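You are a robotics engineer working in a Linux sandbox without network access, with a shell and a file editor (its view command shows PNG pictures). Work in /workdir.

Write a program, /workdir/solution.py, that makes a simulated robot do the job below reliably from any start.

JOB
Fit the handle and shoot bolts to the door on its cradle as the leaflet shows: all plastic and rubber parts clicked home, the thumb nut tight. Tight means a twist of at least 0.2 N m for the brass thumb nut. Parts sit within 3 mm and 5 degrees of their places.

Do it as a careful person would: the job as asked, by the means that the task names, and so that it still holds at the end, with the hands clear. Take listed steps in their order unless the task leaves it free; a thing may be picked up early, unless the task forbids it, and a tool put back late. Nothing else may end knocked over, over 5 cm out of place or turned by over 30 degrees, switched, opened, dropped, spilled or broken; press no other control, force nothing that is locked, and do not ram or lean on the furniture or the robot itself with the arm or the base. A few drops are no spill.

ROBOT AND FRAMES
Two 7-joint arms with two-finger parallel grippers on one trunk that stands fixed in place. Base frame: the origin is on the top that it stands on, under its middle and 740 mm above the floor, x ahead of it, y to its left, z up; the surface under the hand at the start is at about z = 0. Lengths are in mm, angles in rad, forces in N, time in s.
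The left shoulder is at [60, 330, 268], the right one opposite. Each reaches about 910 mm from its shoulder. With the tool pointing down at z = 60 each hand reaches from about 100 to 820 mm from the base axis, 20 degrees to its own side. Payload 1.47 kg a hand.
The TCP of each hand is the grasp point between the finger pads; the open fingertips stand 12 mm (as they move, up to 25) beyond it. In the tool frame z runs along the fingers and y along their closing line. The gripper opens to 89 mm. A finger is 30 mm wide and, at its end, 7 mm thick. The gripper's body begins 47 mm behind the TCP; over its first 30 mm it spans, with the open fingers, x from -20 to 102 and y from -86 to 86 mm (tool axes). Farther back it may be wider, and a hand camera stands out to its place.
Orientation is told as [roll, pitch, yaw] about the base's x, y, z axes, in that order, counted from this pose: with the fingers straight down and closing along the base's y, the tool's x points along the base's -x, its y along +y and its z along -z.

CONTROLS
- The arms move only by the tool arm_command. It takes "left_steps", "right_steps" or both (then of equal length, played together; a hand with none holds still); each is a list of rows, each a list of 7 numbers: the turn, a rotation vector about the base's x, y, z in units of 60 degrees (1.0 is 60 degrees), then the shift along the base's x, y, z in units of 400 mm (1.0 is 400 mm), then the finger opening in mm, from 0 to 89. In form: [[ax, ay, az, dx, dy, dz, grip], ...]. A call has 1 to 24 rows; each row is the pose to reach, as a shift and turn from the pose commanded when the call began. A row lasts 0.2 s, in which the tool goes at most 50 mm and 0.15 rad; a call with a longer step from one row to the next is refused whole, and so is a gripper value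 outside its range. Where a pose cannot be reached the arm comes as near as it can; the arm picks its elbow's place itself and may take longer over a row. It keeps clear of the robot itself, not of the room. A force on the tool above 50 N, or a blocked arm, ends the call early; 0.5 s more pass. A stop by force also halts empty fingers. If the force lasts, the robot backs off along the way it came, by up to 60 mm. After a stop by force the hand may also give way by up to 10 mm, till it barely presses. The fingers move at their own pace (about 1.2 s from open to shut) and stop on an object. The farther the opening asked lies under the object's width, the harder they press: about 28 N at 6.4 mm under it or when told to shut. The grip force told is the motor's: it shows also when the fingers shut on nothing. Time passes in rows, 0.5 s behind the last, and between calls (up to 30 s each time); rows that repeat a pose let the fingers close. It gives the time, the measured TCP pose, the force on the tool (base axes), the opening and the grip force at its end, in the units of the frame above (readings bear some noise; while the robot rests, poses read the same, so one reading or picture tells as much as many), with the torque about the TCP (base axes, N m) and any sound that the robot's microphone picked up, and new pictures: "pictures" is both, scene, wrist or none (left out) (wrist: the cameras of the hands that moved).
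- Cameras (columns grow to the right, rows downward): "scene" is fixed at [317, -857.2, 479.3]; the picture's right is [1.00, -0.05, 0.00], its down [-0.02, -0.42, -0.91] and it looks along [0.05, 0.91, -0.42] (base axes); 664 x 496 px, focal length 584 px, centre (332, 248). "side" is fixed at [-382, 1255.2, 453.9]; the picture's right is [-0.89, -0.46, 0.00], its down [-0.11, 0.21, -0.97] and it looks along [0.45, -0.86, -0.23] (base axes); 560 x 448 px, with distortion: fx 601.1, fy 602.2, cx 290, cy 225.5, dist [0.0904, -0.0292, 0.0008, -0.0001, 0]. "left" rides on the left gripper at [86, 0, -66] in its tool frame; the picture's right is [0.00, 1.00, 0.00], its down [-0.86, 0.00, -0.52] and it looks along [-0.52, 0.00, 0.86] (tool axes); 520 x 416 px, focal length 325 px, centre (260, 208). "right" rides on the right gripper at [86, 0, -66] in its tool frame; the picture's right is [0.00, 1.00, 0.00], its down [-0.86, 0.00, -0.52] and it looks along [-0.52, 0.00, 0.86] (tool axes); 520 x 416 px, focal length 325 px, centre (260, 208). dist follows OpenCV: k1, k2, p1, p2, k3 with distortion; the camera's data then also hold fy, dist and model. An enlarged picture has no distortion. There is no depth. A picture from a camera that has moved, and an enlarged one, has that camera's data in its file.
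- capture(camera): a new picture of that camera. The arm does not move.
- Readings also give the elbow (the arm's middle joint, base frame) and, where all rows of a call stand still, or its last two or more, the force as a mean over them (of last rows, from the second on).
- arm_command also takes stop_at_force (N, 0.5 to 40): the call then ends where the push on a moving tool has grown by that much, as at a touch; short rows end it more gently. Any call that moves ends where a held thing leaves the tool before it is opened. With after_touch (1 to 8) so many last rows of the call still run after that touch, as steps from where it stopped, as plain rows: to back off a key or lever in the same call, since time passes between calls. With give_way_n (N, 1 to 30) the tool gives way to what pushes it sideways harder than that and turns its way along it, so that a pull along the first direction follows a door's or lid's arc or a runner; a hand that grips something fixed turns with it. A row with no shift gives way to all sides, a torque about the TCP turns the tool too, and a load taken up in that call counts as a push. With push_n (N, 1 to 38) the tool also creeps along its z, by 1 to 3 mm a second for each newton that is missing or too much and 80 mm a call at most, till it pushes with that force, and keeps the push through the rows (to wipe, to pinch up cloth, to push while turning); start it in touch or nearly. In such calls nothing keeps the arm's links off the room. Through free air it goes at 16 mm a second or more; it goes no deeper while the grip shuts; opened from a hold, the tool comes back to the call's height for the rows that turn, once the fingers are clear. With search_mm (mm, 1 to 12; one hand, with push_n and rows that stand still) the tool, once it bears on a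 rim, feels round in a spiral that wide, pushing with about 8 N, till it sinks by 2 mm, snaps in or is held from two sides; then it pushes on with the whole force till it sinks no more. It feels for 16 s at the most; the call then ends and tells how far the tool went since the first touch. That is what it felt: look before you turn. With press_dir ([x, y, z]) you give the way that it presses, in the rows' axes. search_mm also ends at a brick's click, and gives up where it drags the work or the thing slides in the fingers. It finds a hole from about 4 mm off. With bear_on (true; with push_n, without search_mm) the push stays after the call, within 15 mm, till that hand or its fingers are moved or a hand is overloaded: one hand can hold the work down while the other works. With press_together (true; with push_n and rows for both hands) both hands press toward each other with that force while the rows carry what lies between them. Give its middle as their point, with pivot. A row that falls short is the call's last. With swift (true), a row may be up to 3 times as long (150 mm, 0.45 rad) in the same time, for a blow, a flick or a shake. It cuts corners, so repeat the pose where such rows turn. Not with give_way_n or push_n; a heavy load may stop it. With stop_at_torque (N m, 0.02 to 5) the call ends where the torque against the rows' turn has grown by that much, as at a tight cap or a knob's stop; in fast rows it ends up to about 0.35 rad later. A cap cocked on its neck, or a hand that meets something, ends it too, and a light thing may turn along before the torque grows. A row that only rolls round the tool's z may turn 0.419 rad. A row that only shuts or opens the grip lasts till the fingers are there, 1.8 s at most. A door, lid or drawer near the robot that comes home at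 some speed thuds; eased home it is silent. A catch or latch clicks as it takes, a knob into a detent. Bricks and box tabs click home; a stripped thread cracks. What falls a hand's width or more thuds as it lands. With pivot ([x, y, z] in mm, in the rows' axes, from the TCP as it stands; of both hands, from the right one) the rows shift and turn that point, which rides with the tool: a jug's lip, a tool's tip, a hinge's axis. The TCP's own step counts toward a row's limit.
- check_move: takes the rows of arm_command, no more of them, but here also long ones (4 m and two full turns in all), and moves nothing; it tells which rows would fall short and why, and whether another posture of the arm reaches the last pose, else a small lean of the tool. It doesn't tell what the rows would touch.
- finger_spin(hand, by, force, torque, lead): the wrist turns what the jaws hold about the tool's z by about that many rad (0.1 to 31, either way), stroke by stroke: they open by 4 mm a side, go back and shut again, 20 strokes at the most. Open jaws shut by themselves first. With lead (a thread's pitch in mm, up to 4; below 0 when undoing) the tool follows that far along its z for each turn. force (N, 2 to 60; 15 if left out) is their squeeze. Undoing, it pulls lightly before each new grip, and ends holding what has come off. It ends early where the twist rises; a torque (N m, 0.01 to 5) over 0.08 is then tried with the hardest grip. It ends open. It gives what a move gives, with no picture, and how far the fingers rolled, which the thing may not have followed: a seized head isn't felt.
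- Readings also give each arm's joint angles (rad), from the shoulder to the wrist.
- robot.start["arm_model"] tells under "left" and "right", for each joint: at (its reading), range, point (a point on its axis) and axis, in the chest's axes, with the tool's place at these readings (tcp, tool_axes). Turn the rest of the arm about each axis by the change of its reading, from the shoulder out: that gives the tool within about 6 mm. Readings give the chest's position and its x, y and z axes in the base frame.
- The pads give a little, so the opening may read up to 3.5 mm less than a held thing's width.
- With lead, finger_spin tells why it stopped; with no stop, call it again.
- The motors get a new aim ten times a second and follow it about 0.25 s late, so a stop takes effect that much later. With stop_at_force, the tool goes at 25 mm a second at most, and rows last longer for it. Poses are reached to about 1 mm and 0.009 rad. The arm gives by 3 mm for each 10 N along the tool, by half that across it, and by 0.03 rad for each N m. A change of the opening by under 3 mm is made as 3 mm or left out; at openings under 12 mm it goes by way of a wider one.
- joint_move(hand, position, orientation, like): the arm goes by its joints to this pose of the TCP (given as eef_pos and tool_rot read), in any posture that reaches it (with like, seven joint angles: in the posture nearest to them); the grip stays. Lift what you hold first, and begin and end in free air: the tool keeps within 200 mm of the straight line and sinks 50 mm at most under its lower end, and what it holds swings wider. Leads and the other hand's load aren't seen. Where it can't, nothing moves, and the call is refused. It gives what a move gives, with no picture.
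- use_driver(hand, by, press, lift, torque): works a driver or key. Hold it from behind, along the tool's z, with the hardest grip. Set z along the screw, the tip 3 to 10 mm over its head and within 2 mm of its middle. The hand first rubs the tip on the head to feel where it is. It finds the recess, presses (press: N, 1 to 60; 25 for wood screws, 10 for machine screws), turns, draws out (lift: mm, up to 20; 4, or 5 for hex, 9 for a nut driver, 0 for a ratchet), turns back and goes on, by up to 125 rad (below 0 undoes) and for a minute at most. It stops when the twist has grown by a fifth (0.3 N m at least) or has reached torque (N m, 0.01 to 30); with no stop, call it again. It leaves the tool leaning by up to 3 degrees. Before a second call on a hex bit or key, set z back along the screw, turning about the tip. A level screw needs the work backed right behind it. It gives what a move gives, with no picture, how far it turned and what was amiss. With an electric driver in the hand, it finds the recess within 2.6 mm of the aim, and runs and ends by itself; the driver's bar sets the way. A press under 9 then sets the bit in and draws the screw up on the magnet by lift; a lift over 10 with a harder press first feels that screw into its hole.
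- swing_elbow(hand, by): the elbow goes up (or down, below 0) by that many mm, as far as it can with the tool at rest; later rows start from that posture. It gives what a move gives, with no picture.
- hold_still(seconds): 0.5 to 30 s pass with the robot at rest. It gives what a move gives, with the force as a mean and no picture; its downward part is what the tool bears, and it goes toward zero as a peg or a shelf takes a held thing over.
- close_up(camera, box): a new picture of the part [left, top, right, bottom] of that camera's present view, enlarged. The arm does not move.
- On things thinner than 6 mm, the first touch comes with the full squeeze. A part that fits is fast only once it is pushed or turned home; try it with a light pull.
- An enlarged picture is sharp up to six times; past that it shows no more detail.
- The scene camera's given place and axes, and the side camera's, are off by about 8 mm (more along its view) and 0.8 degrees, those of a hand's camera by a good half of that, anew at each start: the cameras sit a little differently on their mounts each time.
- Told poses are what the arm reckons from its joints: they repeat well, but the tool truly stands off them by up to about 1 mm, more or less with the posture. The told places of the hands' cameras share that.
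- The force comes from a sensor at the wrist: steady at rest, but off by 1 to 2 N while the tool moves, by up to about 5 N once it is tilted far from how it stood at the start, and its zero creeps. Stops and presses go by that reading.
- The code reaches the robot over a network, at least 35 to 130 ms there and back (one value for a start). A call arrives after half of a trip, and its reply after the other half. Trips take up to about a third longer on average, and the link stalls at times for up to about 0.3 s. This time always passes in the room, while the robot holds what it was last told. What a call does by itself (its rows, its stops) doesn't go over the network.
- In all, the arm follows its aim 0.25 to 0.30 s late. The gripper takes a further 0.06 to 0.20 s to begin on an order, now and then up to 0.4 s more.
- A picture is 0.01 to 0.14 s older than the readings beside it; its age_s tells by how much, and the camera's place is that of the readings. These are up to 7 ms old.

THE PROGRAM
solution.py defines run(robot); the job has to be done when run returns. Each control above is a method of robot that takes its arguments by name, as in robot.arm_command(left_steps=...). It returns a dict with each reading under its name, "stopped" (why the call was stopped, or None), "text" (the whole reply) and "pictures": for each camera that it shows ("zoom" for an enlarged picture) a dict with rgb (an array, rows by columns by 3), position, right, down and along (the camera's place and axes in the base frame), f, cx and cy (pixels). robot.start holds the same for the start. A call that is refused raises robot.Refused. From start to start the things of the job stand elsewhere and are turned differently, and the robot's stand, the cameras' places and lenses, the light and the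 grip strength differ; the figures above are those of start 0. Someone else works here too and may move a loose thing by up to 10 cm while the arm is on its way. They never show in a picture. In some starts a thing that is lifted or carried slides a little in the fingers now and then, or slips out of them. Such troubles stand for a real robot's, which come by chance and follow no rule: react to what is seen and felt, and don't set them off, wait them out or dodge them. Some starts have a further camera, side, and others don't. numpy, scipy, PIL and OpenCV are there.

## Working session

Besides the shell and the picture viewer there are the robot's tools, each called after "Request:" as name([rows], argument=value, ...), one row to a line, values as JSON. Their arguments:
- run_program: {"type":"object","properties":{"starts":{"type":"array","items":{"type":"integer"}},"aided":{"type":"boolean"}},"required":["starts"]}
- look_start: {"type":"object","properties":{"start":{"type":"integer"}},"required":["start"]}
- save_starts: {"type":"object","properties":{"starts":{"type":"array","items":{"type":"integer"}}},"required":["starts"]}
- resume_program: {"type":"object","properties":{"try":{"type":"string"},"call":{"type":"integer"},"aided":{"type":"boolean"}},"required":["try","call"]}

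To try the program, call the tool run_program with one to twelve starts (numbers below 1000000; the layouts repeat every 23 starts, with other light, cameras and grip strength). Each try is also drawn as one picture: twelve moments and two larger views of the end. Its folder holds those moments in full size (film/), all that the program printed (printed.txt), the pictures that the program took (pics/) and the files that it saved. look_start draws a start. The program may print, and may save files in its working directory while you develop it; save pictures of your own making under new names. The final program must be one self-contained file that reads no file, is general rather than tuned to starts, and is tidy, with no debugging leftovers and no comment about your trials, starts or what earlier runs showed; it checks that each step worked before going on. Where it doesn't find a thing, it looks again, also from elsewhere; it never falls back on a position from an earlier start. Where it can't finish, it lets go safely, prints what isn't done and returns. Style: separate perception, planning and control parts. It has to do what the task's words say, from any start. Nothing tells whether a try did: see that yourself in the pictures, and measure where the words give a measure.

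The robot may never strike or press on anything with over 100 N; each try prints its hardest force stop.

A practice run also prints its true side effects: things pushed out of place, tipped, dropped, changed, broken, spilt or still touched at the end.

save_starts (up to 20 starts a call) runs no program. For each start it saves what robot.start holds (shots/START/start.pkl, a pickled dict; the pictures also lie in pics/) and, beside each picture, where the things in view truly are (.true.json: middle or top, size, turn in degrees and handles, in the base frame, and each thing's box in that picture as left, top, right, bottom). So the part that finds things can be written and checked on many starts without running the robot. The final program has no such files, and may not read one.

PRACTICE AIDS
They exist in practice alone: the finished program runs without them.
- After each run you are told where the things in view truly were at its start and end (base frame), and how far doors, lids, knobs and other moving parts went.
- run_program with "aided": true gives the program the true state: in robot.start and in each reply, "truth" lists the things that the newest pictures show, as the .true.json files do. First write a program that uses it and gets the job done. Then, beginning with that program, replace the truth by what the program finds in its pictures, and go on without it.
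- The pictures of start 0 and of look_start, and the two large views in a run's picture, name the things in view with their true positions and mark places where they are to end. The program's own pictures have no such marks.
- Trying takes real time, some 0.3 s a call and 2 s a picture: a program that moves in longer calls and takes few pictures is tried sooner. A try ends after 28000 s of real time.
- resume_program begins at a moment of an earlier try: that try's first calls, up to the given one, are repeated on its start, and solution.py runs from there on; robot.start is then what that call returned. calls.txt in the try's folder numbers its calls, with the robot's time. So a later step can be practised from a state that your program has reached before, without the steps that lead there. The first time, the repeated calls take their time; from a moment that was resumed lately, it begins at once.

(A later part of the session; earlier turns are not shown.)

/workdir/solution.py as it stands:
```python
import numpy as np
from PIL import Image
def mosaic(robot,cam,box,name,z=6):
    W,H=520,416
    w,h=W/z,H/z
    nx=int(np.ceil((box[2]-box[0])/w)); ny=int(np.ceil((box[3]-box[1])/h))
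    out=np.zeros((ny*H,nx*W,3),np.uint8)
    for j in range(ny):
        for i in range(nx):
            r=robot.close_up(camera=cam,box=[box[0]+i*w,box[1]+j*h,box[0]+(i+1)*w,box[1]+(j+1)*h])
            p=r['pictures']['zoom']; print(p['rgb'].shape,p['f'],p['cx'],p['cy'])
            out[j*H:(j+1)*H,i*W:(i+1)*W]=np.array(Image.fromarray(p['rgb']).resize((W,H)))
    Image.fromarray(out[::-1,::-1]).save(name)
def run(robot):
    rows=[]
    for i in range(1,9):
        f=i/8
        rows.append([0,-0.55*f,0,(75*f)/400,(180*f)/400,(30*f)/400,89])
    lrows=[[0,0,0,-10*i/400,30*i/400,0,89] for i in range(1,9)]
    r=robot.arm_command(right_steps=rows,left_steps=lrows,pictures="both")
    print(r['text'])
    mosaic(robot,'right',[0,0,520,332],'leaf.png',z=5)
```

```bash
cd /workdir; ls . runs/005_start0; python3 -c "
from PIL import Image
import glob
f=glob.glob('**/leaf.png',recursive=True); print(f)
im=Image.open(f[0]); print(im.size)
im.resize((1560,998)).save('/tmp/l.png')"
```

```text
.:
pics
runs
shots
solution.py
start0

runs/005_start0:
calls.txt
film
film.png
leaf.png
pics
printed.txt
solution.py
['runs/005_start0/leaf.png']
(2600, 1664)
```

View /tmp/l.png

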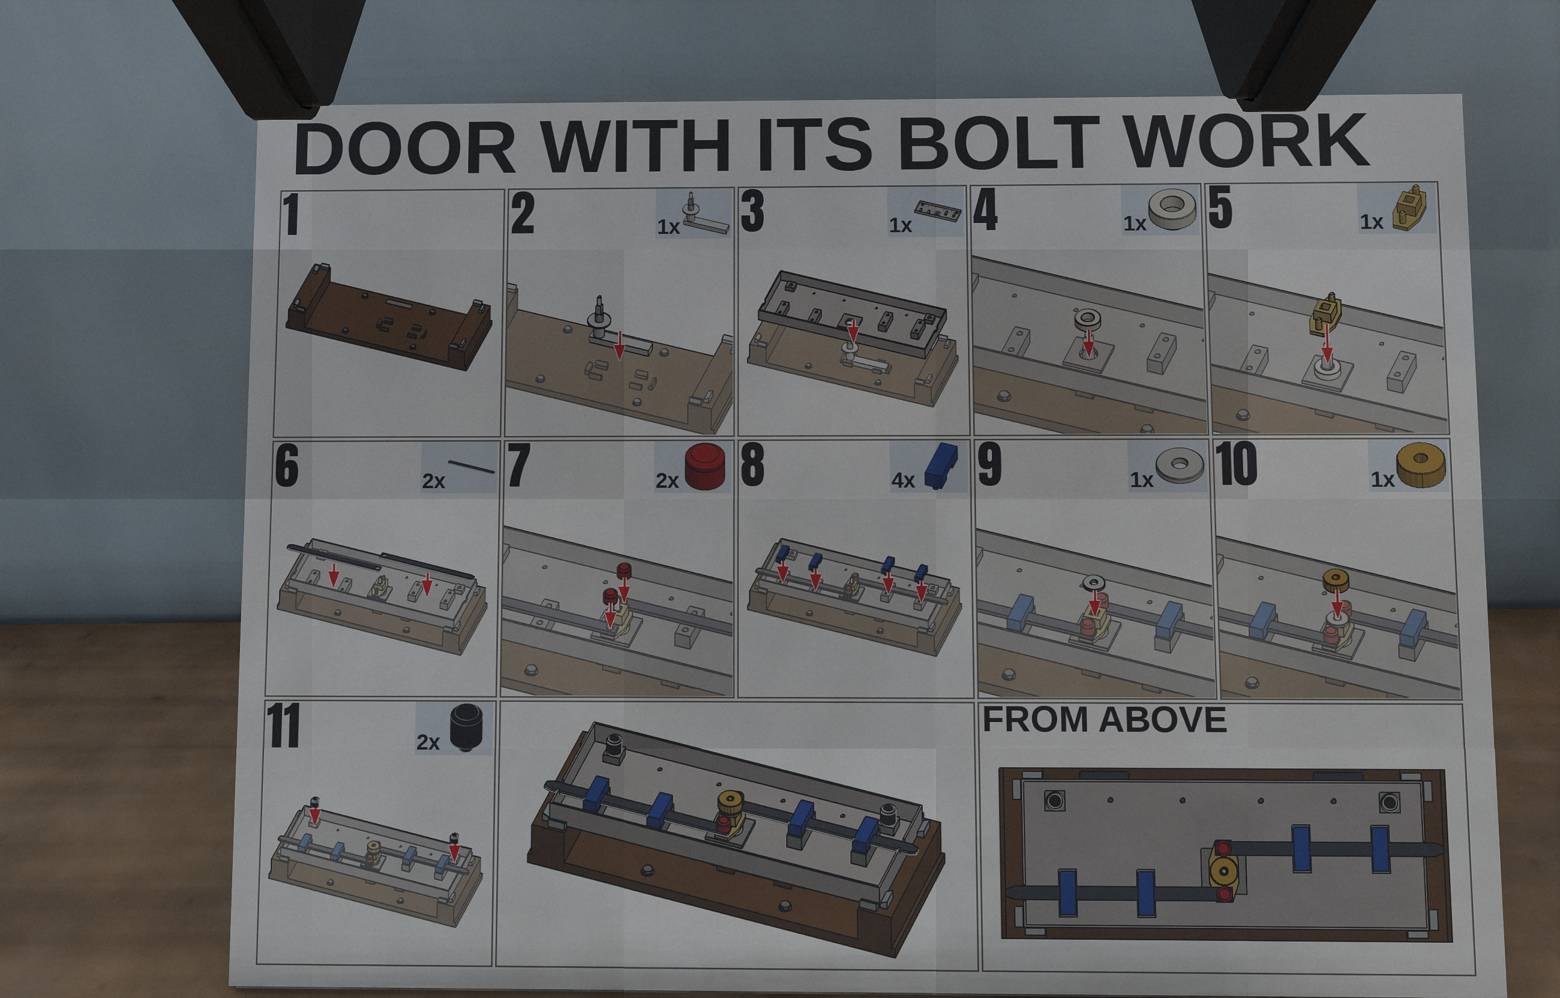

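```bash
cd /workdir; python3 -c "
from PIL import Image, ImageEnhance
im=Image.open('runs/005_start0/leaf.png')
im=ImageEnhance.Brightness(im).enhance(1.8)
im.crop((440,300,1640,740)).resize((1800,660),Image.LANCZOS).save('/tmp/a.png')
im.crop((1600,300,2440,740)).resize((1680,880),Image.LANCZOS).save('/tmp/b.png')
im.crop((430,720,1640,1170)).resize((1815,675),Image.LANCZOS).save('/tmp/c.png')
im.crop((820,1160,2480,1640)).save('/tmp/d.png')
"
```

```text
(no output)
```

View /tmp/a.png

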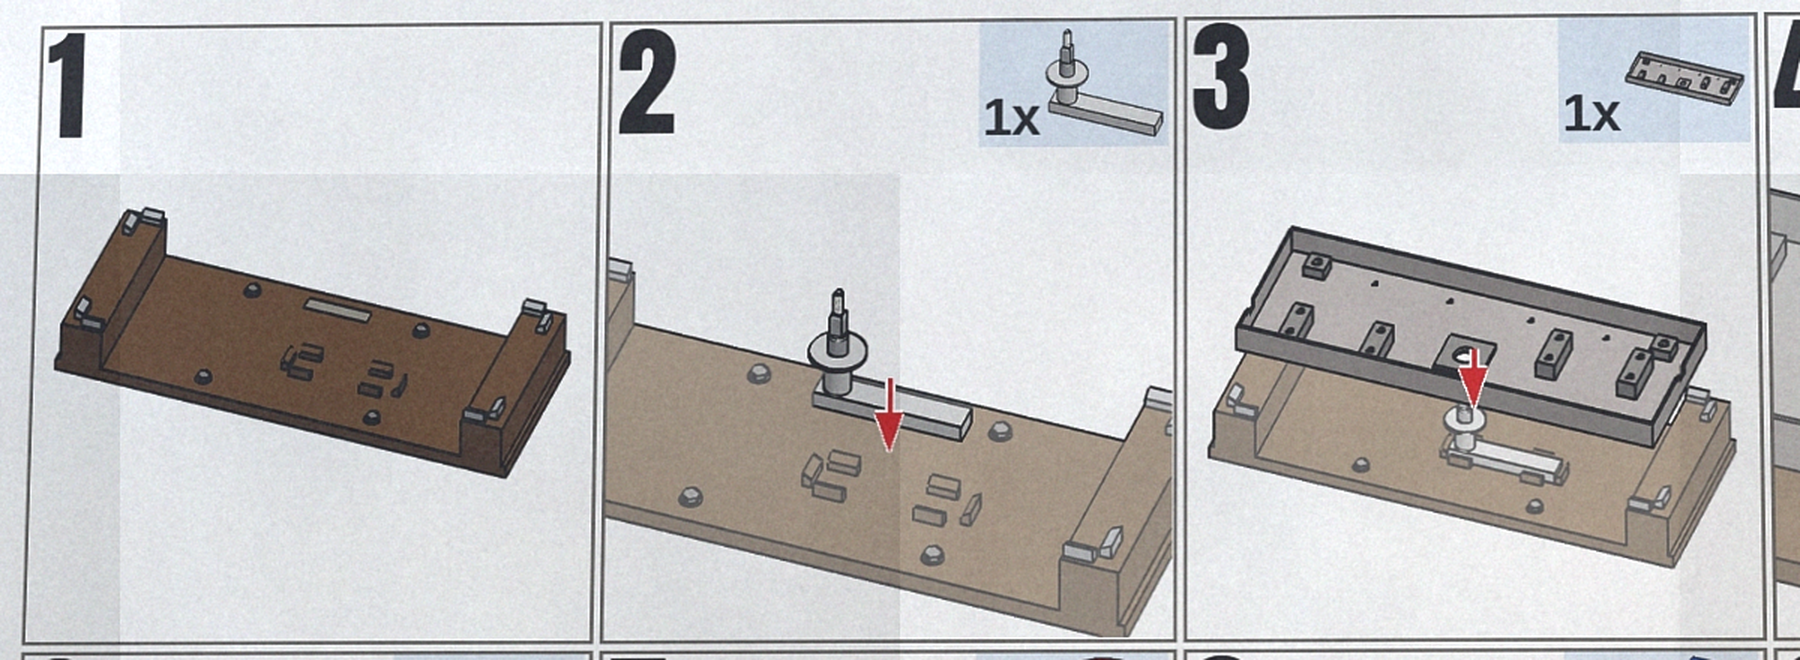

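View /tmp/b.png

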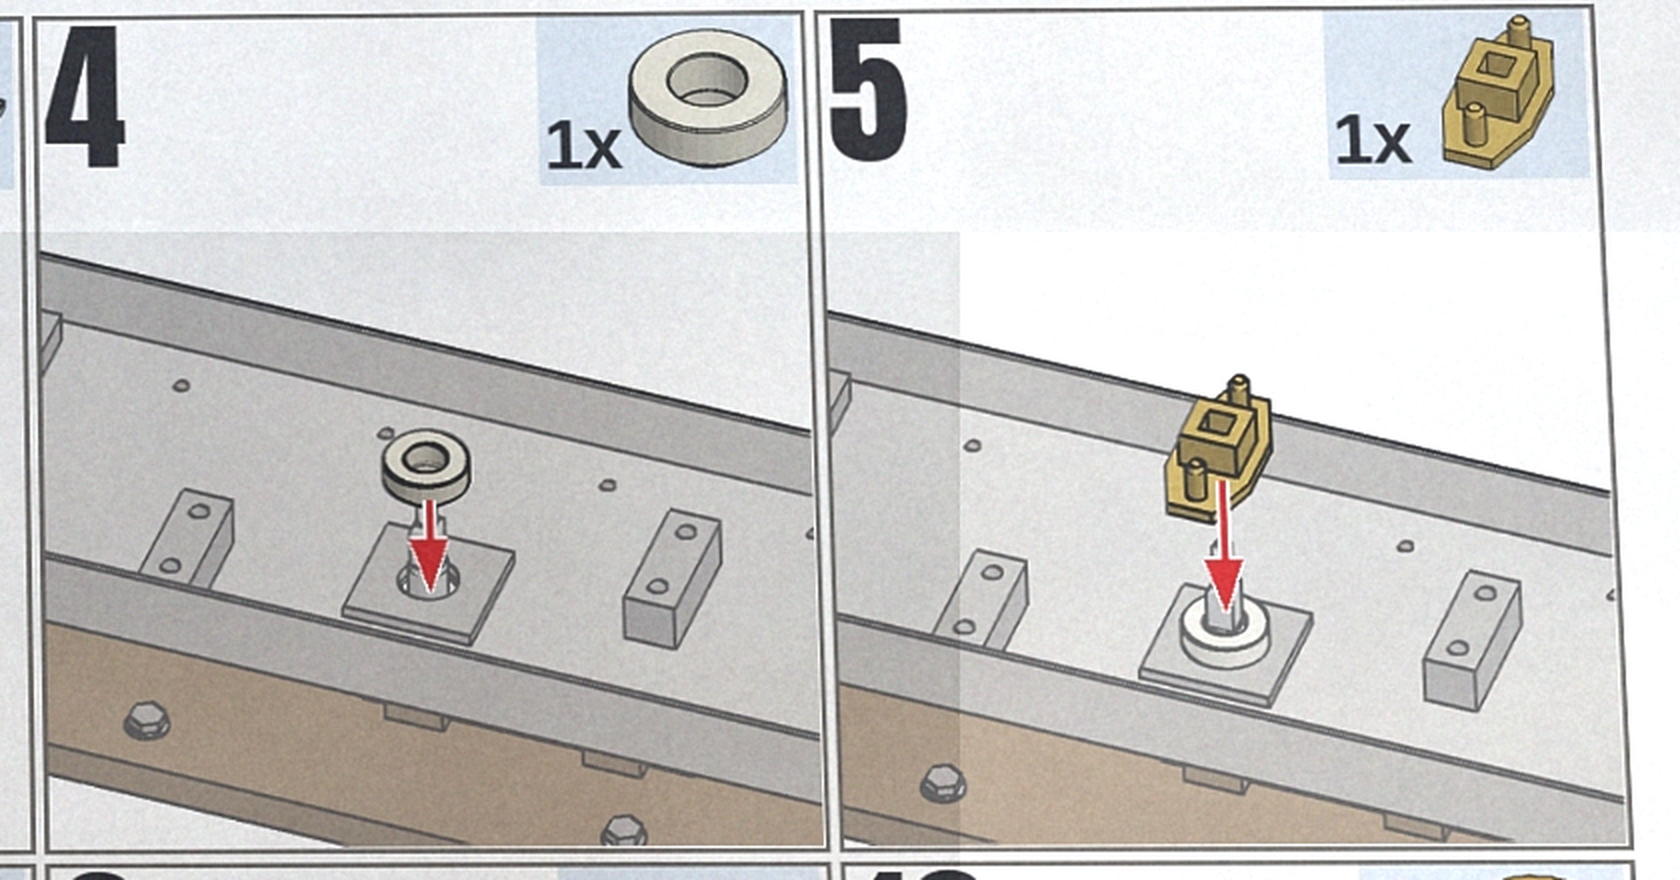

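View /tmp/c.png

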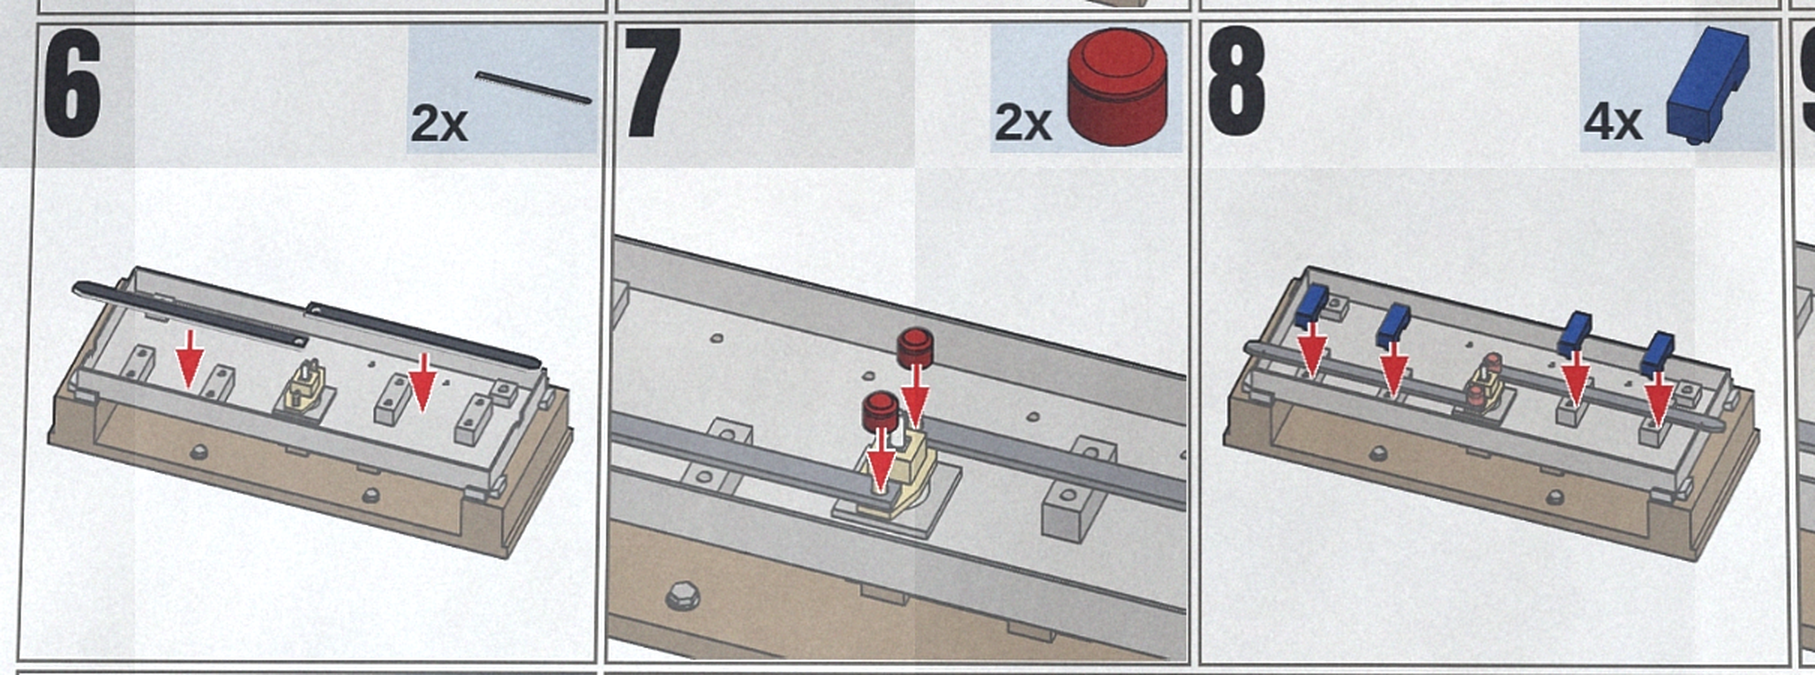

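View /tmp/d.png

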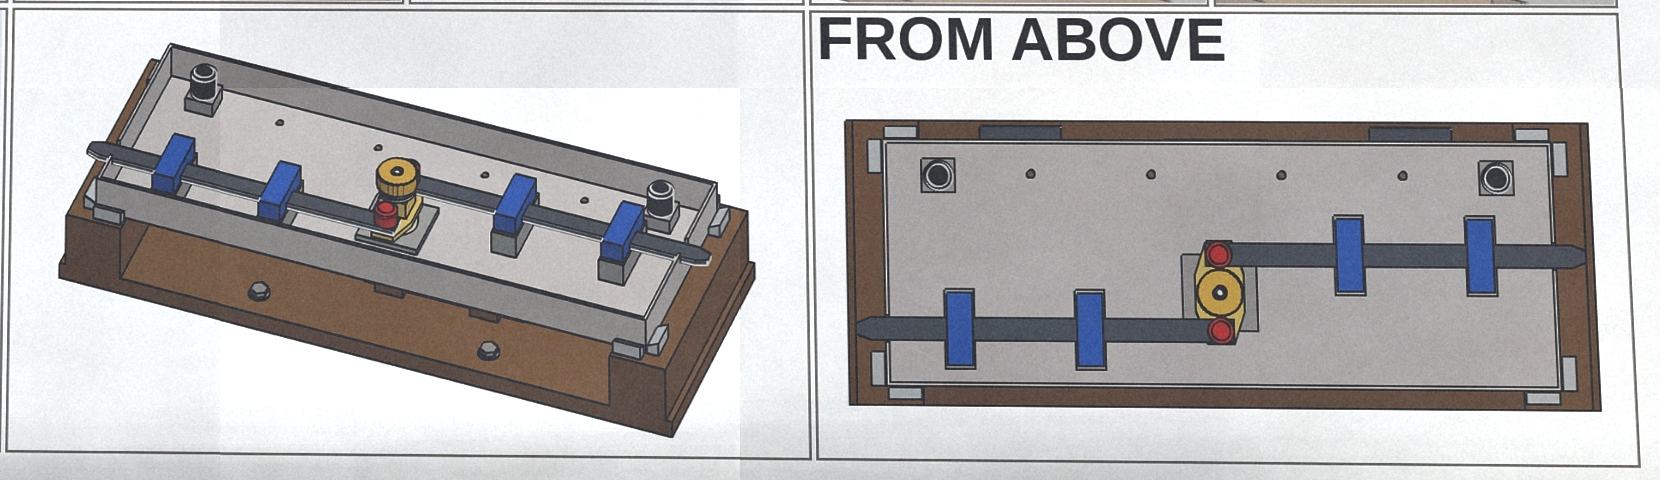

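```bash
cd /workdir; mkdir -p dev; cat > dev/truth.py <<'EOF'
import json,glob,pickle,numpy as np
def things(s):
    out={}
    for f in sorted(glob.glob(f'/workdir/shots/{s}/pics/*.true.json')):
        for t in json.load(open(f))['things']:
            out[(t['name'],tuple(t['centre']))]=t
    return list(out.values())
if __name__=='__main__':
    by={}
    for s in range(20):
        d=pickle.load(open(f'/workdir/shots/{s}/start.pkl','rb'))
        T=things(s)
        print(s,len(T),'L',d['left_eef_pos'],d['left_tool_rot'],'R',d['right_eef_pos'],d['right_tool_rot'],list(d['pictures']),d['pictures']['scene']['position'],d['pictures']['left']['f'],d['pictures']['left']['rgb'].shape, d['chest position'])
        for t in T: by.setdefault(t['name'],[]).append((s,t))
    for n,l in by.items():
        print(n,set(tuple(t['size']) for s,t in l), set(k for s,t in l for k in t))
        print('   ',' '.join(f"{s}:({t['centre'][0]:.0f},{t['centre'][1]:.0f},{t['centre'][2]:.0f} y{t['yaw']:.0f} t{t['tilt']})" for s,t in l))
EOF
python3 dev/truth.py
```

```text
0 16 L [423.7, 186.8, 266.8] [0.0, -0.002, 0.0] R [381.2, -90.9, 298.9] [0.002, 0.0, 0.0] ['scene', 'right', 'left', 'side'] [ 317.  -857.2  479.3] 325.2 (416, 520, 3) [0.1, -0.1, 267.9]
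1 16 L [462.2, -24.3, 346.1] [0.002, 0.0, 0.0] R [186.4, -710.1, 300.0] [0.0, 0.0, 0.0] ['scene', 'right', 'left', 'side'] [ 511.2 -665.1 1386.6] 325.2 (416, 520, 3) [0.1, 0.1, 268.1]
2 16 L [384.3, 76.5, 323.7] [0.0, 0.0, 0.002] R [365.1, -284.3, 339.3] [0.0, 0.0, 0.001] ['scene', 'right', 'left', 'side'] [ 611.4 -198.6 1429.7] 325.2 (416, 520, 3) [0.1, -0.0, 268.0]
3 16 L [422.6, 326.7, 272.6] [0.0, 0.0, 0.001] R [382.7, -81.7, 323.8] [0.0, 0.0, 0.002] ['scene', 'right', 'left', 'side'] [ 484.1 -755.6  682.5] 325.2 (416, 520, 3) [-0.0, 0.0, 268.1]
4 16 L [389.2, -42.0, 330.0] [0.0, 0.0, 0.0] R [69.2, -730.5, 354.3] [0.0, 0.0, 0.002] ['scene', 'right', 'left', 'side'] [   8.1 -516.3 1073.3] 325.2 (416, 520, 3) [-0.1, 0.1, 268.0]
5 16 L [383.5, -75.2, 345.1] [0.0, 0.0, 0.0] R [68.4, -730.1, 280.0] [0.004, 0.0, 0.002] ['scene', 'right', 'left', 'side'] [ 250.4 -502.5 1144.2] 325.2 (416, 520, 3) [0.0, 0.0, 268.1]
6 16 L [436.4, 153.8, 277.0] [0.0, 0.0, 0.0] R [396.2, -239.3, 286.6] [-0.002, -0.002, 0.0] ['scene', 'right', 'left', 'side'] [  36.   155.7 1022. ] 325.2 (416, 520, 3) [-0.0, 0.1, 268.0]
7 16 L [352.3, 170.6, 348.3] [0.0, 0.0, 0.0] R [360.6, -153.8, 317.8] [0.002, -0.002, 0.0] ['scene', 'right', 'left', 'side'] [  81.7  327.6 1100.4] 325.2 (416, 520, 3) [0.3, 0.1, 268.1]
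8 16 L [318.2, -39.3, 370.6] [0.0, 0.0, 0.002] R [68.5, -730.2, 368.2] [0.0, 0.0, 0.0] ['scene', 'right', 'left', 'side'] [ 500.6 -667.4 1142.9] 325.2 (416, 520, 3) [0.0, 0.1, 268.1]
9 16 L [318.4, -35.7, 371.0] [0.0, 0.0, 0.0] R [359.1, -530.4, 339.3] [0.0, 0.0, 0.0] ['scene', 'right', 'left', 'side'] [ 561.7  -79.7 1067.1] 325.2 (416, 520, 3) [-0.0, -0.1, 268.0]
10 16 L [389.2, -43.4, 326.9] [0.0, 0.0, 0.0] R [68.5, -730.7, 309.7] [0.0, 0.0, 0.0] ['scene', 'right', 'left', 'side'] [ 589.2 -477.5 1130. ] 325.2 (416, 520, 3) [0.1, 0.0, 268.0]
11 16 L [461.4, 35.2, 241.2] [0.0, 0.0, 0.0] R [423.4, -461.3, 274.3] [0.0, 0.0, 0.0] ['scene', 'right', 'left', 'side'] [ 466.   -52.6 1112.5] 325.2 (416, 520, 3) [0.2, 0.1, 268.1]
12 16 L [377.2, 268.4, 336.9] [0.0, 0.0, 0.002] R [487.3, -94.5, 334.1] [0.0, 0.0, 0.0] ['scene', 'right', 'left', 'side'] [ 205.8  296.5 1490.7] 325.2 (416, 520, 3) [-0.2, -0.1, 267.9]
13 16 L [386.1, -63.8, 310.5] [-0.002, 0.0, 0.002] R [68.4, -730.2, 273.2] [-0.002, 0.002, -0.002] ['scene', 'right', 'left', 'side'] [ 359.6 -134.6 1503.4] 325.2 (416, 520, 3) [0.1, -0.3, 268.2]
14 16 L [378.5, 100.7, 322.1] [0.0, 0.0, 0.002] R [384.4, -257.7, 345.4] [0.0, -0.002, -0.005] ['scene', 'right', 'left', 'side'] [ -56.8   79.3 1120.5] 325.2 (416, 520, 3) [-0.1, -0.1, 268.1]
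15 16 L [435.2, 444.1, 355.2] [0.0, -0.002, 0.0] R [516.4, -51.2, 261.3] [0.0, -0.002, 0.002] ['scene', 'right', 'left', 'side'] [-114.4  -28.8 1110. ] 325.2 (416, 520, 3) [0.2, 0.0, 268.1]
16 16 L [463.1, -2.9, 297.9] [0.002, 0.0, 0.001] R [69.2, -730.7, 326.8] [0.0, 0.0, 0.001] ['scene', 'right', 'left', 'side'] [ 282.1 -767.6 1060.4] 325.2 (416, 520, 3) [-0.0, 0.1, 267.9]
17 16 L [382.1, 259.9, 294.9] [0.004, -0.002, 0.0] R [384.7, -73.6, 355.0] [0.0, 0.0, 0.0] ['scene', 'right', 'left', 'side'] [  11.5   -4.6 1083.1] 325.2 (416, 520, 3) [-0.0, 0.0, 267.9]
18 16 L [389.7, -37.7, 305.3] [0.0, 0.0, 0.0] R [68.1, -730.7, 352.7] [-0.002, 0.0, 0.0] ['scene', 'right', 'left', 'side'] [   -5.4 -1201.1   727.9] 325.2 (416, 520, 3) [0.1, 0.1, 268.1]
19 16 L [421.3, 192.5, 303.9] [0.0, -0.002, 0.002] R [432.2, -163.5, 278.4] [0.003, 0.0, 0.003] ['scene', 'right', 'left', 'side'] [  31.2   22.6 1067.5] 325.2 (416, 520, 3) [0.1, -0.1, 268.0]
door handle {(97.0, 34.0, 86.0)} {'foot_top_z', 'centre', 'box', 'yaw', 'tilt', 'name', 'size'}
    0:(325,511,43 y21 t0) 1:(381,114,43 y117 t0) 2:(543,363,43 y-163 t0) 3:(541,484,43 y-56 t0) 4:(465,-91,43 y-101 t0) 5:(468,-45,43 y94 t0) 6:(486,272,43 y116 t0) 7:(503,552,43 y94 t0) 8:(640,-65,43 y100 t0) 9:(448,216,43 y-102 t0) 10:(522,44,43 y85 t0) 11:(568,248,43 y175 t0) 12:(502,519,43 y61 t0) 13:(468,129,43 y117 t0) 14:(552,318,43 y47 t0) 15:(256,488,43 y16 t0) 16:(458,-49,43 y-166 t0) 17:(490,415,43 y-70 t0) 18:(483,-39,43 y163 t0) 19:(568,458,43 y-180 t0)
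loft door panel {(360.0, 138.0, 26.0)} {'foot_top_z', 'centre', 'box', 'yaw', 'tilt', 'name', 'size'}
    0:(448,110,13 y-90 t0) 1:(445,-166,13 y-89 t0) 2:(444,34,13 y-91 t0) 3:(445,77,13 y-92 t0) 4:(446,-357,13 y-88 t0) 5:(454,-348,13 y-92 t0) 6:(449,23,13 y-89 t0) 7:(444,142,13 y-89 t0) 8:(453,-408,13 y-87 t0) 9:(451,-93,13 y-87 t0) 10:(455,-334,13 y-89 t0) 11:(456,-44,13 y-88 t0) 12:(454,125,13 y-90 t0) 13:(447,-173,13 y-87 t0) 14:(452,65,13 y-88 t0) 15:(449,114,13 y-91 t0) 16:(455,-366,13 y-90 t0) 17:(459,128,13 y-90 t0) 18:(454,-375,13 y-90 t0) 19:(439,151,13 y-88 t0)
bolt crank {(26.0, 54.0, 16.0)} {'foot_top_z', 'centre', 'box', 'yaw', 'tilt', 'name', 'size'}
    0:(226,416,8 y-103 t0) 1:(297,222,8 y-99 t0) 2:(129,45,8 y-171 t0) 3:(557,379,8 y17 t0) 4:(132,-224,8 y-165 t0) 5:(68,-101,8 y112 t0) 6:(124,235,8 y40 t0) 7:(608,405,8 y-130 t0) 8:(428,-25,8 y10 t0) 9:(109,185,8 y111 t0) 10:(86,-60,8 y0 t0) 11:(236,305,8 y117 t0) 12:(507,388,8 y58 t0) 13:(96,-146,8 y153 t0) 14:(253,402,8 y-78 t0) 15:(481,565,8 y-2 t0) 16:(172,-1,8 y-171 t0) 17:(313,501,8 y6 t0) 18:(462,-121,8 y72 t0) 19:(206,462,8 y8 t0)
shoot bolt {(203.0, 12.0, 4.0)} {'foot_top_z', 'centre', 'box', 'yaw', 'tilt', 'name', 'size'}
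    0:(394,435,19 y0 t0) 0:(394,389,19 y0 t0) 1:(187,131,19 y20 t0) 1:(203,88,19 y20 t0) 2:(283,308,19 y-1 t0) 2:(282,262,19 y-1 t0) 3:(253,424,19 y-8 t0) 3:(246,378,19 y-8 t0) 4:(310,-28,19 y6 t0) 4:(315,-73,19 y6 t0) 5:(267,-66,19 y-1 t0) 5:(266,-112,19 y-1 t0) 6:(315,317,19 y-4 t0) 6:(311,272,19 y-4 t0) 7:(333,446,19 y17 t0) 7:(347,402,19 y17 t0) 8:(189,-77,19 y-3 t0) 8:(186,-123,19 y-3 t0) 9:(298,219,19 y-7 t0) 9:(293,173,19 y-7 t0) 10:(325,-28,19 y1 t0) 10:(326,-74,19 y1 t0) 11:(185,228,19 y0 t0) 11:(185,182,19 y0 t0) 12:(329,464,19 y-2 t0) 12:(327,418,19 y-2 t0) 13:(298,176,19 y-6 t0) 13:(294,130,19 y-6 t0) 14:(335,334,19 y3 t0) 14:(337,288,19 y3 t0) 15:(349,415,19 y-3 t0) 15:(347,369,19 y-3 t0) 16:(286,-72,19 y-3 t0) 16:(283,-117,19 y-3 t0) 17:(267,427,19 y-1 t0) 17:(267,381,19 y-1 t0) 18:(306,-68,19 y-14 t0) 18:(295,-112,19 y-14 t0) 19:(398,447,19 y-7 t0) 19:(393,401,19 y-7 t0)
spindle washer {(22.0, 22.0, 3.0)} {'foot_top_z', 'centre', 'box', 'yaw', 'tilt', 'name', 'size'}
    0:(394,-122,23 y-90 t0) 1:(410,-436,23 y-90 t0) 2:(432,-238,23 y-93 t0) 3:(432,-169,23 y-90 t0) 4:(410,-636,23 y-90 t0) 5:(410,-636,23 y-90 t0) 6:(393,-234,23 y-91 t0) 7:(410,-136,23 y-90 t0) 8:(410,-636,23 y-90 t0) 9:(358,-329,23 y-93 t0) 10:(410,-636,23 y-90 t0) 11:(397,-326,23 y-92 t0) 12:(410,-136,23 y-90 t0) 13:(410,-436,23 y-90 t0) 14:(400,-217,23 y-90 t0) 15:(410,-136,23 y-90 t0) 16:(410,-636,23 y-90 t0) 17:(410,-136,23 y-90 t0) 18:(426,-655,23 y-89 t0) 19:(453,-151,23 y-89 t0)
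spindle bush {(26.0, 26.0, 13.0)} {'foot_top_z', 'centre', 'box', 'yaw', 'tilt', 'name', 'size'}
    0:(458,-162,7 y166 t0) 1:(177,-627,7 y162 t0) 2:(508,-320,7 y-103 t0) 3:(275,-384,7 y129 t0) 4:(525,-764,7 y-118 t0) 5:(135,-667,7 y-103 t0) 6:(176,51,7 y-125 t0) 7:(266,-297,7 y130 t0) 8:(65,-691,7 y-51 t0) 9:(201,-545,7 y-77 t0) 10:(303,-877,7 y-67 t0) 11:(492,-382,7 y-30 t0) 12:(484,-199,7 y-140 t0) 13:(475,-389,7 y74 t0) 14:(300,-409,7 y174 t0) 15:(168,-58,7 y-64 t0) 16:(252,-599,9 y74 t34) 17:(340,-92,7 y-18 t0) 18:(63,-760,7 y-81 t0) 19:(416,-95,7 y-88 t0)
push-on clip {(14.0, 14.0, 12.0)} {'foot_top_z', 'centre', 'box', 'yaw', 'tilt', 'name', 'size'}
    0:(297,-106,20 y164 t0) 0:(294,-357,6 y-27 t0) 1:(502,-420,6 y119 t0) 1:(470,-384,6 y123 t0) 2:(172,-275,6 y-169 t0) 2:(326,-457,6 y-100 t0) 3:(289,-271,20 y-27 t0) 3:(175,-301,6 y-57 t0) 4:(162,-697,6 y87 t0) 4:(484,-601,6 y-141 t0) 5:(430,-807,6 y95 t0) 5:(451,-566,6 y-116 t0) 6:(237,50,18 y-94 t0) 6:(582,-336,6 y1 t0) 7:(195,-297,6 y-156 t0) 7:(478,-141,6 y36 t0) 8:(233,-345,18 y-66 t0) 8:(253,-407,18 y-56 t0) 9:(130,-116,6 y93 t0) 9:(267,-390,20 y84 t0) 10:(170,-545,6 y90 t0) 10:(464,-558,6 y161 t0) 11:(330,-70,18 y-24 t0) 11:(205,-200,18 y-118 t0) 12:(320,-298,6 y130 t0) 12:(336,74,18 y72 t0) 13:(156,-236,7 y-120 t90) 13:(260,-605,6 y-93 t0) 14:(204,-323,20 y-125 t0) 14:(467,-252,6 y-145 t0) 15:(603,-114,6 y-105 t0) 15:(239,-26,18 y-37 t0) 16:(273,-314,18 y89 t0) 16:(96,-682,6 y-178 t0) 17:(293,-101,6 y-127 t0) 17:(505,-81,6 y10 t0) 18:(243,-789,20 y59 t0) 18:(107,-585,6 y126 t0) 19:(302,13,18 y-8 t0) 19:(419,-331,6 y-83 t0)
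door buffer {(16.0, 16.0, 24.0)} {'foot_top_z', 'centre', 'box', 'yaw', 'tilt', 'name', 'size'}
    0:(116,16,8 y140 t90) 0:(616,-235,8 y57 t90) 1:(104,-541,8 y37 t90) 1:(160,-541,8 y-117 t90) 2:(577,-259,8 y154 t90) 2:(154,-100,8 y-167 t90) 3:(411,-363,8 y159 t90) 3:(257,-334,8 y80 t90) 4:(100,-764,8 y108 t90) 4:(357,-589,8 y-173 t90) 5:(166,-535,8 y46 t90) 5:(531,-685,8 y160 t90) 6:(491,-195,8 y-67 t90) 6:(117,-173,8 y110 t90) 7:(243,-362,8 y-139 t90) 7:(244,-88,12 y90 t180) 8:(123,-454,8 y8 t90) 8:(162,-585,8 y-92 t90) 9:(317,-525,8 y67 t90) 9:(383,-570,8 y65 t90) 10:(491,-739,8 y30 t90) 10:(63,-727,8 y142 t90) 11:(404,-497,8 y149 t90) 11:(312,-557,8 y6 t90) 12:(495,-119,8 y77 t90) 12:(121,-20,8 y64 t90) 13:(118,-586,8 y-11 t90) 13:(525,-462,8 y164 t90) 14:(503,-421,8 y30 t90) 14:(59,-57,8 y-3 t90) 15:(159,118,8 y-1 t90) 15:(507,-328,8 y40 t90) 16:(474,-762,8 y-130 t90) 16:(191,-609,11 y168 t108) 17:(487,-154,8 y73 t90) 17:(152,-34,8 y-35 t90) 18:(556,-718,8 y-86 t90) 18:(245,-870,8 y31 t90) 19:(150,-117,8 y161 t90) 19:(495,-69,8 y89 t90)
bolt guide {(14.0, 38.0, 20.0)} {'foot_top_z', 'centre', 'box', 'yaw', 'tilt', 'name', 'size'}
    0:(224,-319,7 y-156 t90) 0:(81,-98,7 y-98 t90) 0:(424,-320,7 y-133 t90) 0:(382,-269,7 y-118 t90) 1:(143,-156,7 y171 t90) 1:(339,-395,7 y78 t90) 1:(168,-372,7 y-162 t90) 1:(463,-571,7 y-167 t90) 2:(101,-63,7 y167 t90) 2:(426,-459,7 y70 t90) 2:(104,-144,7 y97 t90) 2:(179,-5,7 y-12 t90) 3:(557,-189,7 y117 t90) 3:(131,121,7 y-99 t90) 3:(112,-7,7 y-156 t90) 3:(573,-238,7 y92 t90) 4:(334,-826,7 y-52 t90) 4:(414,-596,7 y65 t90) 4:(79,-598,7 y-136 t90) 4:(20,-491,7 y-101 t90) 5:(59,-490,7 y-139 t90) 5:(48,-600,7 y-142 t90) 5:(120,-468,7 y-7 t90) 5:(35,-691,7 y-4 t90) 6:(364,-456,7 y118 t90) 6:(514,-341,7 y56 t90) 6:(175,-91,10 y163 t180) 6:(224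,-452,7 y-160 t90) 7:(521,-193,7 y112 t90) 7:(411,-318,7 y-63 t90) 7:(357,-119,17 y-13 t0) 7:(100,-213,7 y-169 t90) 8:(430,-820,7 y-83 t90) 8:(69,-749,7 y-72 t90) 8:(155,-852,7 y2 t90) 8:(520,-704,7 y152 t90) 9:(542,-478,7 y-100 t90) 9:(597,-307,7 y46 t90) 9:(151,-235,7 y-43 t90) 9:(510,-345,7 y-138 t90) 10:(589,-652,7 y-156 t90) 10:(246,-587,10 y82 t180) 10:(129,-811,7 y143 t90) 10:(72,-490,7 y-134 t90) 11:(366,-548,7 y86 t90) 11:(174,-153,7 y159 t90) 11:(96,-459,7 y-48 t90) 11:(507,-323,7 y107 t90) 12:(114,64,7 y22 t90) 12:(127,-89,7 y-64 t90) 12:(121,-223,7 y-116 t90) 12:(154,114,7 y-81 t90) 13:(63,-504,7 y86 t90) 13:(319,-639,7 y-136 t90) 13:(551,-548,7 y29 t90) 13:(597,-409,7 y97 t90) 14:(120,-58,7 y177 t90) 14:(128,-117,7 y63 t90) 14:(207,-422,7 y-66 t90) 14:(567,-325,7 y-72 t90) 15:(104,67,7 y-99 t90) 15:(164,64,7 y-154 t90) 15:(85,-2,7 y-153 t90) 15:(114,-225,7 y-143 t90) 16:(227,-823,7 y-140 t90) 16:(148,-512,7 y32 t90) 16:(494,-662,7 y130 t90) 16:(42,-499,7 y-107 t90) 17:(316,-298,7 y-57 t90) 17:(480,-280,7 y134 t90) 17:(32,-126,7 y16 t90) 17:(121,-215,7 y-88 t90) 18:(158,-545,7 y-112 t90) 18:(456,-593,7 y-1 t90) 18:(125,-460,7 y41 t90) 18:(47,-663,7 y15 t90) 19:(164,126,7 y158 t90) 19:(531,-255,7 y160 t90) 19:(90,87,7 y31 t90) 19:(46,-92,7 y162 t90)
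brass thumb nut {(25.0, 25.0, 13.0)} {'foot_top_z', 'centre', 'box', 'yaw', 'tilt', 'name', 'size'}
    0:(457,-234,7 y94 t0) 1:(529,-506,7 y156 t0) 2:(502,-258,7 y110 t0) 3:(140,-107,7 y164 t0) 4:(291,-521,19 y145 t0) 5:(315,-475,19 y-119 t0) 6:(279,-233,21 y134 t0) 7:(309,-246,21 y-122 t0) 8:(380,-706,21 y-141 t0) 9:(476,-478,7 y-2 t0) 10:(92,-665,7 y151 t0) 11:(196,-535,7 y160 t0) 12:(343,-205,21 y76 t0) 13:(259,-478,21 y-86 t0) 14:(321,-290,21 y114 t0) 15:(350,-315,7 y42 t0) 16:(254,-731,21 y43 t0) 17:(320,18,19 y-147 t0) 18:(237,-476,19 y89 t0) 19:(309,-325,7 y170 t0)
```

```bash
cd /workdir; python3 -c "
from PIL import Image
ims=[Image.open(f'shots/{s}/pics/000_scene.png') for s in (2,4,6,8,11,16)]
print([i.size for i in ims])
W=Image.new('RGB',(664*3,496*2))
for k,i in enumerate(ims): W.paste(i,(664*(k%3),496*(k//3)))
W.save('/tmp/a.png')
"
```

```text
[(664, 496), (664, 496), (664, 496), (664, 496), (664, 496), (664, 496)]
```

View /tmp/a.png

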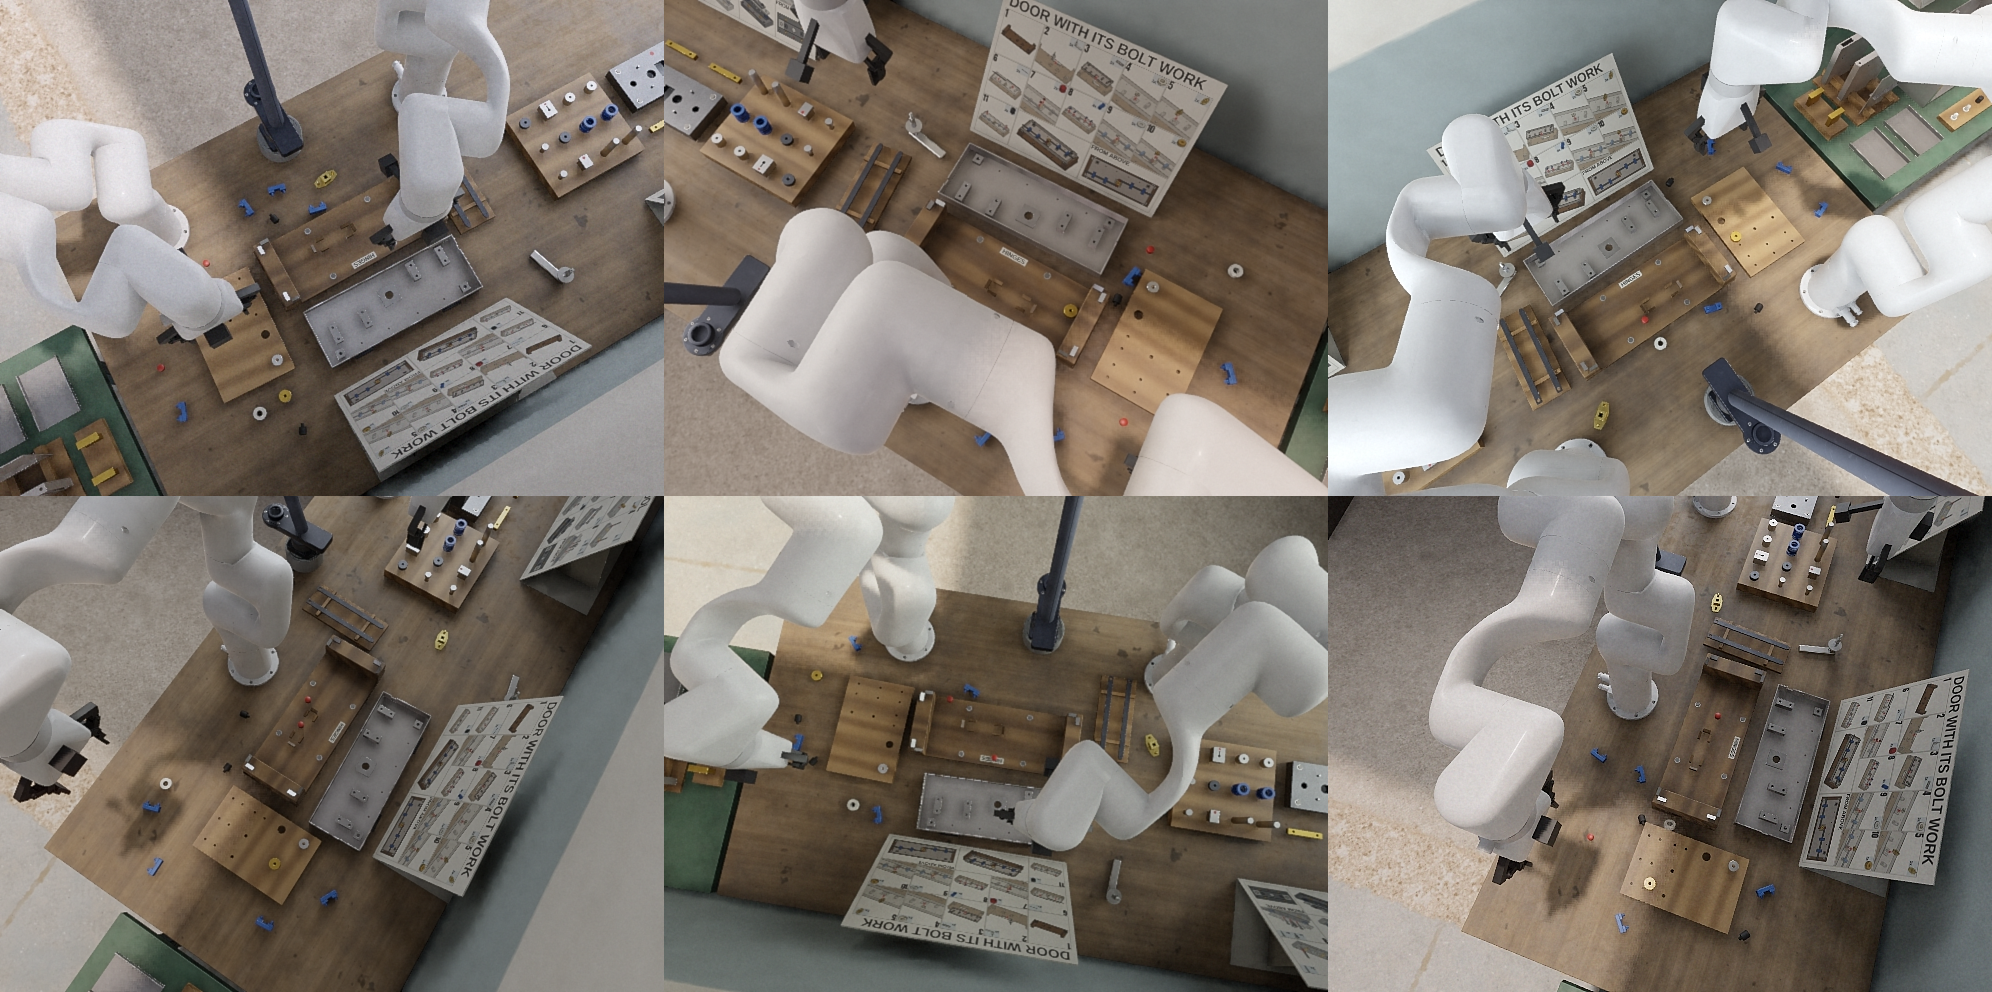

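```bash
cd /workdir; cat > dev/xlib.py <<'EOF'
import numpy as np, pickle, time, cv2
from scipy.spatial.transform import Rotation as Rot
from PIL import Image
R0=np.diag([-1.,1,-1])
def rpy(r,p,y): return Rot.from_euler('xyz',[r,p,y]).as_matrix()@R0
def Rz(a): return Rot.from_rotvec([0,0,a]).as_matrix()
def Ry(a): return Rot.from_rotvec([0,a,0]).as_matrix()
def Rx(a): return Rot.from_rotvec([a,0,0]).as_matrix()
CAMP=np.array([86.,0,-66]); CAMD=np.array([-0.518,0,0.855])
class X:
    def __init__(s,robot):
        s.r=robot; s.last=robot.start; s.grip={h:s.last[h+'_finger_gap'] for h in('left','right')}; s.db={}
        s.grip={h:min(89,g) for h,g in s.grip.items()}
    def pose(s,h): return np.array(s.last[h+'_eef_pos']),rpy(*s.last[h+'_tool_rot'])
    def go(s,h,p=None,R=None,grip=None,v=45,w=0.14,hold=0,turn=None,**kw):
        if grip is not None: s.grip[h]=grip
        p0,Ra=s.pose(h)
        p=p0 if p is None else np.array(p,float); R=Ra if R is None else R
        rv=Rot.from_matrix(R@Ra.T).as_rotvec() if turn is None else np.array(turn); d=p-p0
        n=max(1,int(np.ceil(max(np.linalg.norm(d)/v,np.linalg.norm(rv)/w))))
        k=int(np.ceil(n/(24-hold))); n=int(np.ceil(n/k))
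        for j in range(k):
            rows=[[*(rv*i/n/k/(np.pi/3)),*(d*i/n/k/400),s.grip[h]] for i in range(1,n+1)]
            rows+=[rows[-1]]*hold
            s.last=s.r.arm_command(**{h+'_steps':[[float(x) for x in r] for r in rows]},**kw)
            if s.last['stopped']: print('stopped',s.last['stopped']); break
        q,Q=s.pose(h)
        e=np.linalg.norm(q-p); a=np.linalg.norm(Rot.from_matrix(R@Q.T).as_rotvec())
        if e>3 or a>0.03: print('MISS',h,p,q,a, s.last['text'][-300:])
        return s.last
    def view(s,h,tgt,dist,yaw,pitch=0.0,roll=0.0):
        R=Rz(yaw)@Ry(pitch)@Rx(roll)@R0
        c=np.array(tgt,float)-dist*(R@CAMD)
        s.go(h,c-R@CAMP,R)
    def shot(s,h,name,tgt=None,z=1):
        if z==1:
            r=s.r.capture(camera=h); p=r['pictures'][h]; s.cam=p
        else:
            r=s.r.capture(camera=h); p=r['pictures'][h]
            d=np.array(tgt)-p['position']; u=p['cx']+p['f']*(d@p['right'])/(d@p['along']); v=p['cy']+p['f']*(d@p['down'])/(d@p['along'])
            H,W=p['rgb'].shape[:2]; w,hh=W/z,H/z
            x=float(np.clip(u-w/2,0,W-w)); y=float(np.clip(v-hh/2,0,H-hh))
            p=s.r.close_up(camera=h,box=[x,y,x+w,y+hh])['pictures']['zoom']
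        p=dict(p); p['pose']=s.pose(h); p['hand']=h
        s.db[name]=p
    def mosaic(s,h,name,z=3,rows=None):
        W,H=520,416; w,hh=W/z,H/z; rows=rows or z
        out=np.zeros((rows*H,z*W,3),np.uint8)
        for j in range(rows):
            for i in range(z):
                p=s.r.close_up(camera=h,box=[i*w,j*hh,min(W,(i+1)*w),min(H,(j+1)*hh)])['pictures']['zoom']
                if i==0 and j==0: q=dict(p)
                out[j*H:(j+1)*H,i*W:(i+1)*W]=cv2.resize(p['rgb'],(W,H))
        q['rgb']=out; q['pose']=s.pose(h); q['hand']=h; s.db[name]=q
    def save(s): pickle.dump(s.db,open('db.pkl','wb'))
EOF
cat > dev/e1.py <<'EOF'
def run(robot):
    x=X(robot); t=time.time()
    print(robot.start.keys()); print([ (k,v) for k,v in robot.start['truth'][0].items()] if 'truth' in robot.start else '')
    print(set(t['name'] for t in robot.start['truth']))
    x.go('left',[343,430,280])
    print(x.last.keys())
    r=robot.capture(camera='right'); print(r.keys(), r['text'])
    print(robot.check_move(right_steps=[[0,0,1,0,0,0,89],[0,0,2,0,0,0,89],[0,0,3,0,0,0,89]]))
    print(robot.check_move(right_steps=[[0,0,-1,0,0,0,89],[0,0,-2,0,0,0,89],[0,0,-3,0,0,0,89]]))
    x.view('right',[290,110,12],330,0,0.4); x.mosaic('right','cradle_top',3)
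    print('t',time.time()-t)
    x.view('right',[448,110,5],330,0,0.4); x.mosaic('right','door_top',3)
    x.view('right',[330,-200,12],300,0,0.4); x.mosaic('right','board_top',3)
    x.view('right',[290,110,12],330,-0.9,-0.2); x.mosaic('right','cradle_obl',3)
    x.view('right',[448,110,12],330,0.3,-0.2); x.mosaic('right','door_obl',3)
    print('t',time.time()-t)
    x.save()
EOF
cat dev/xlib.py dev/e1.py > solution.py
```

```text
(no output)
```

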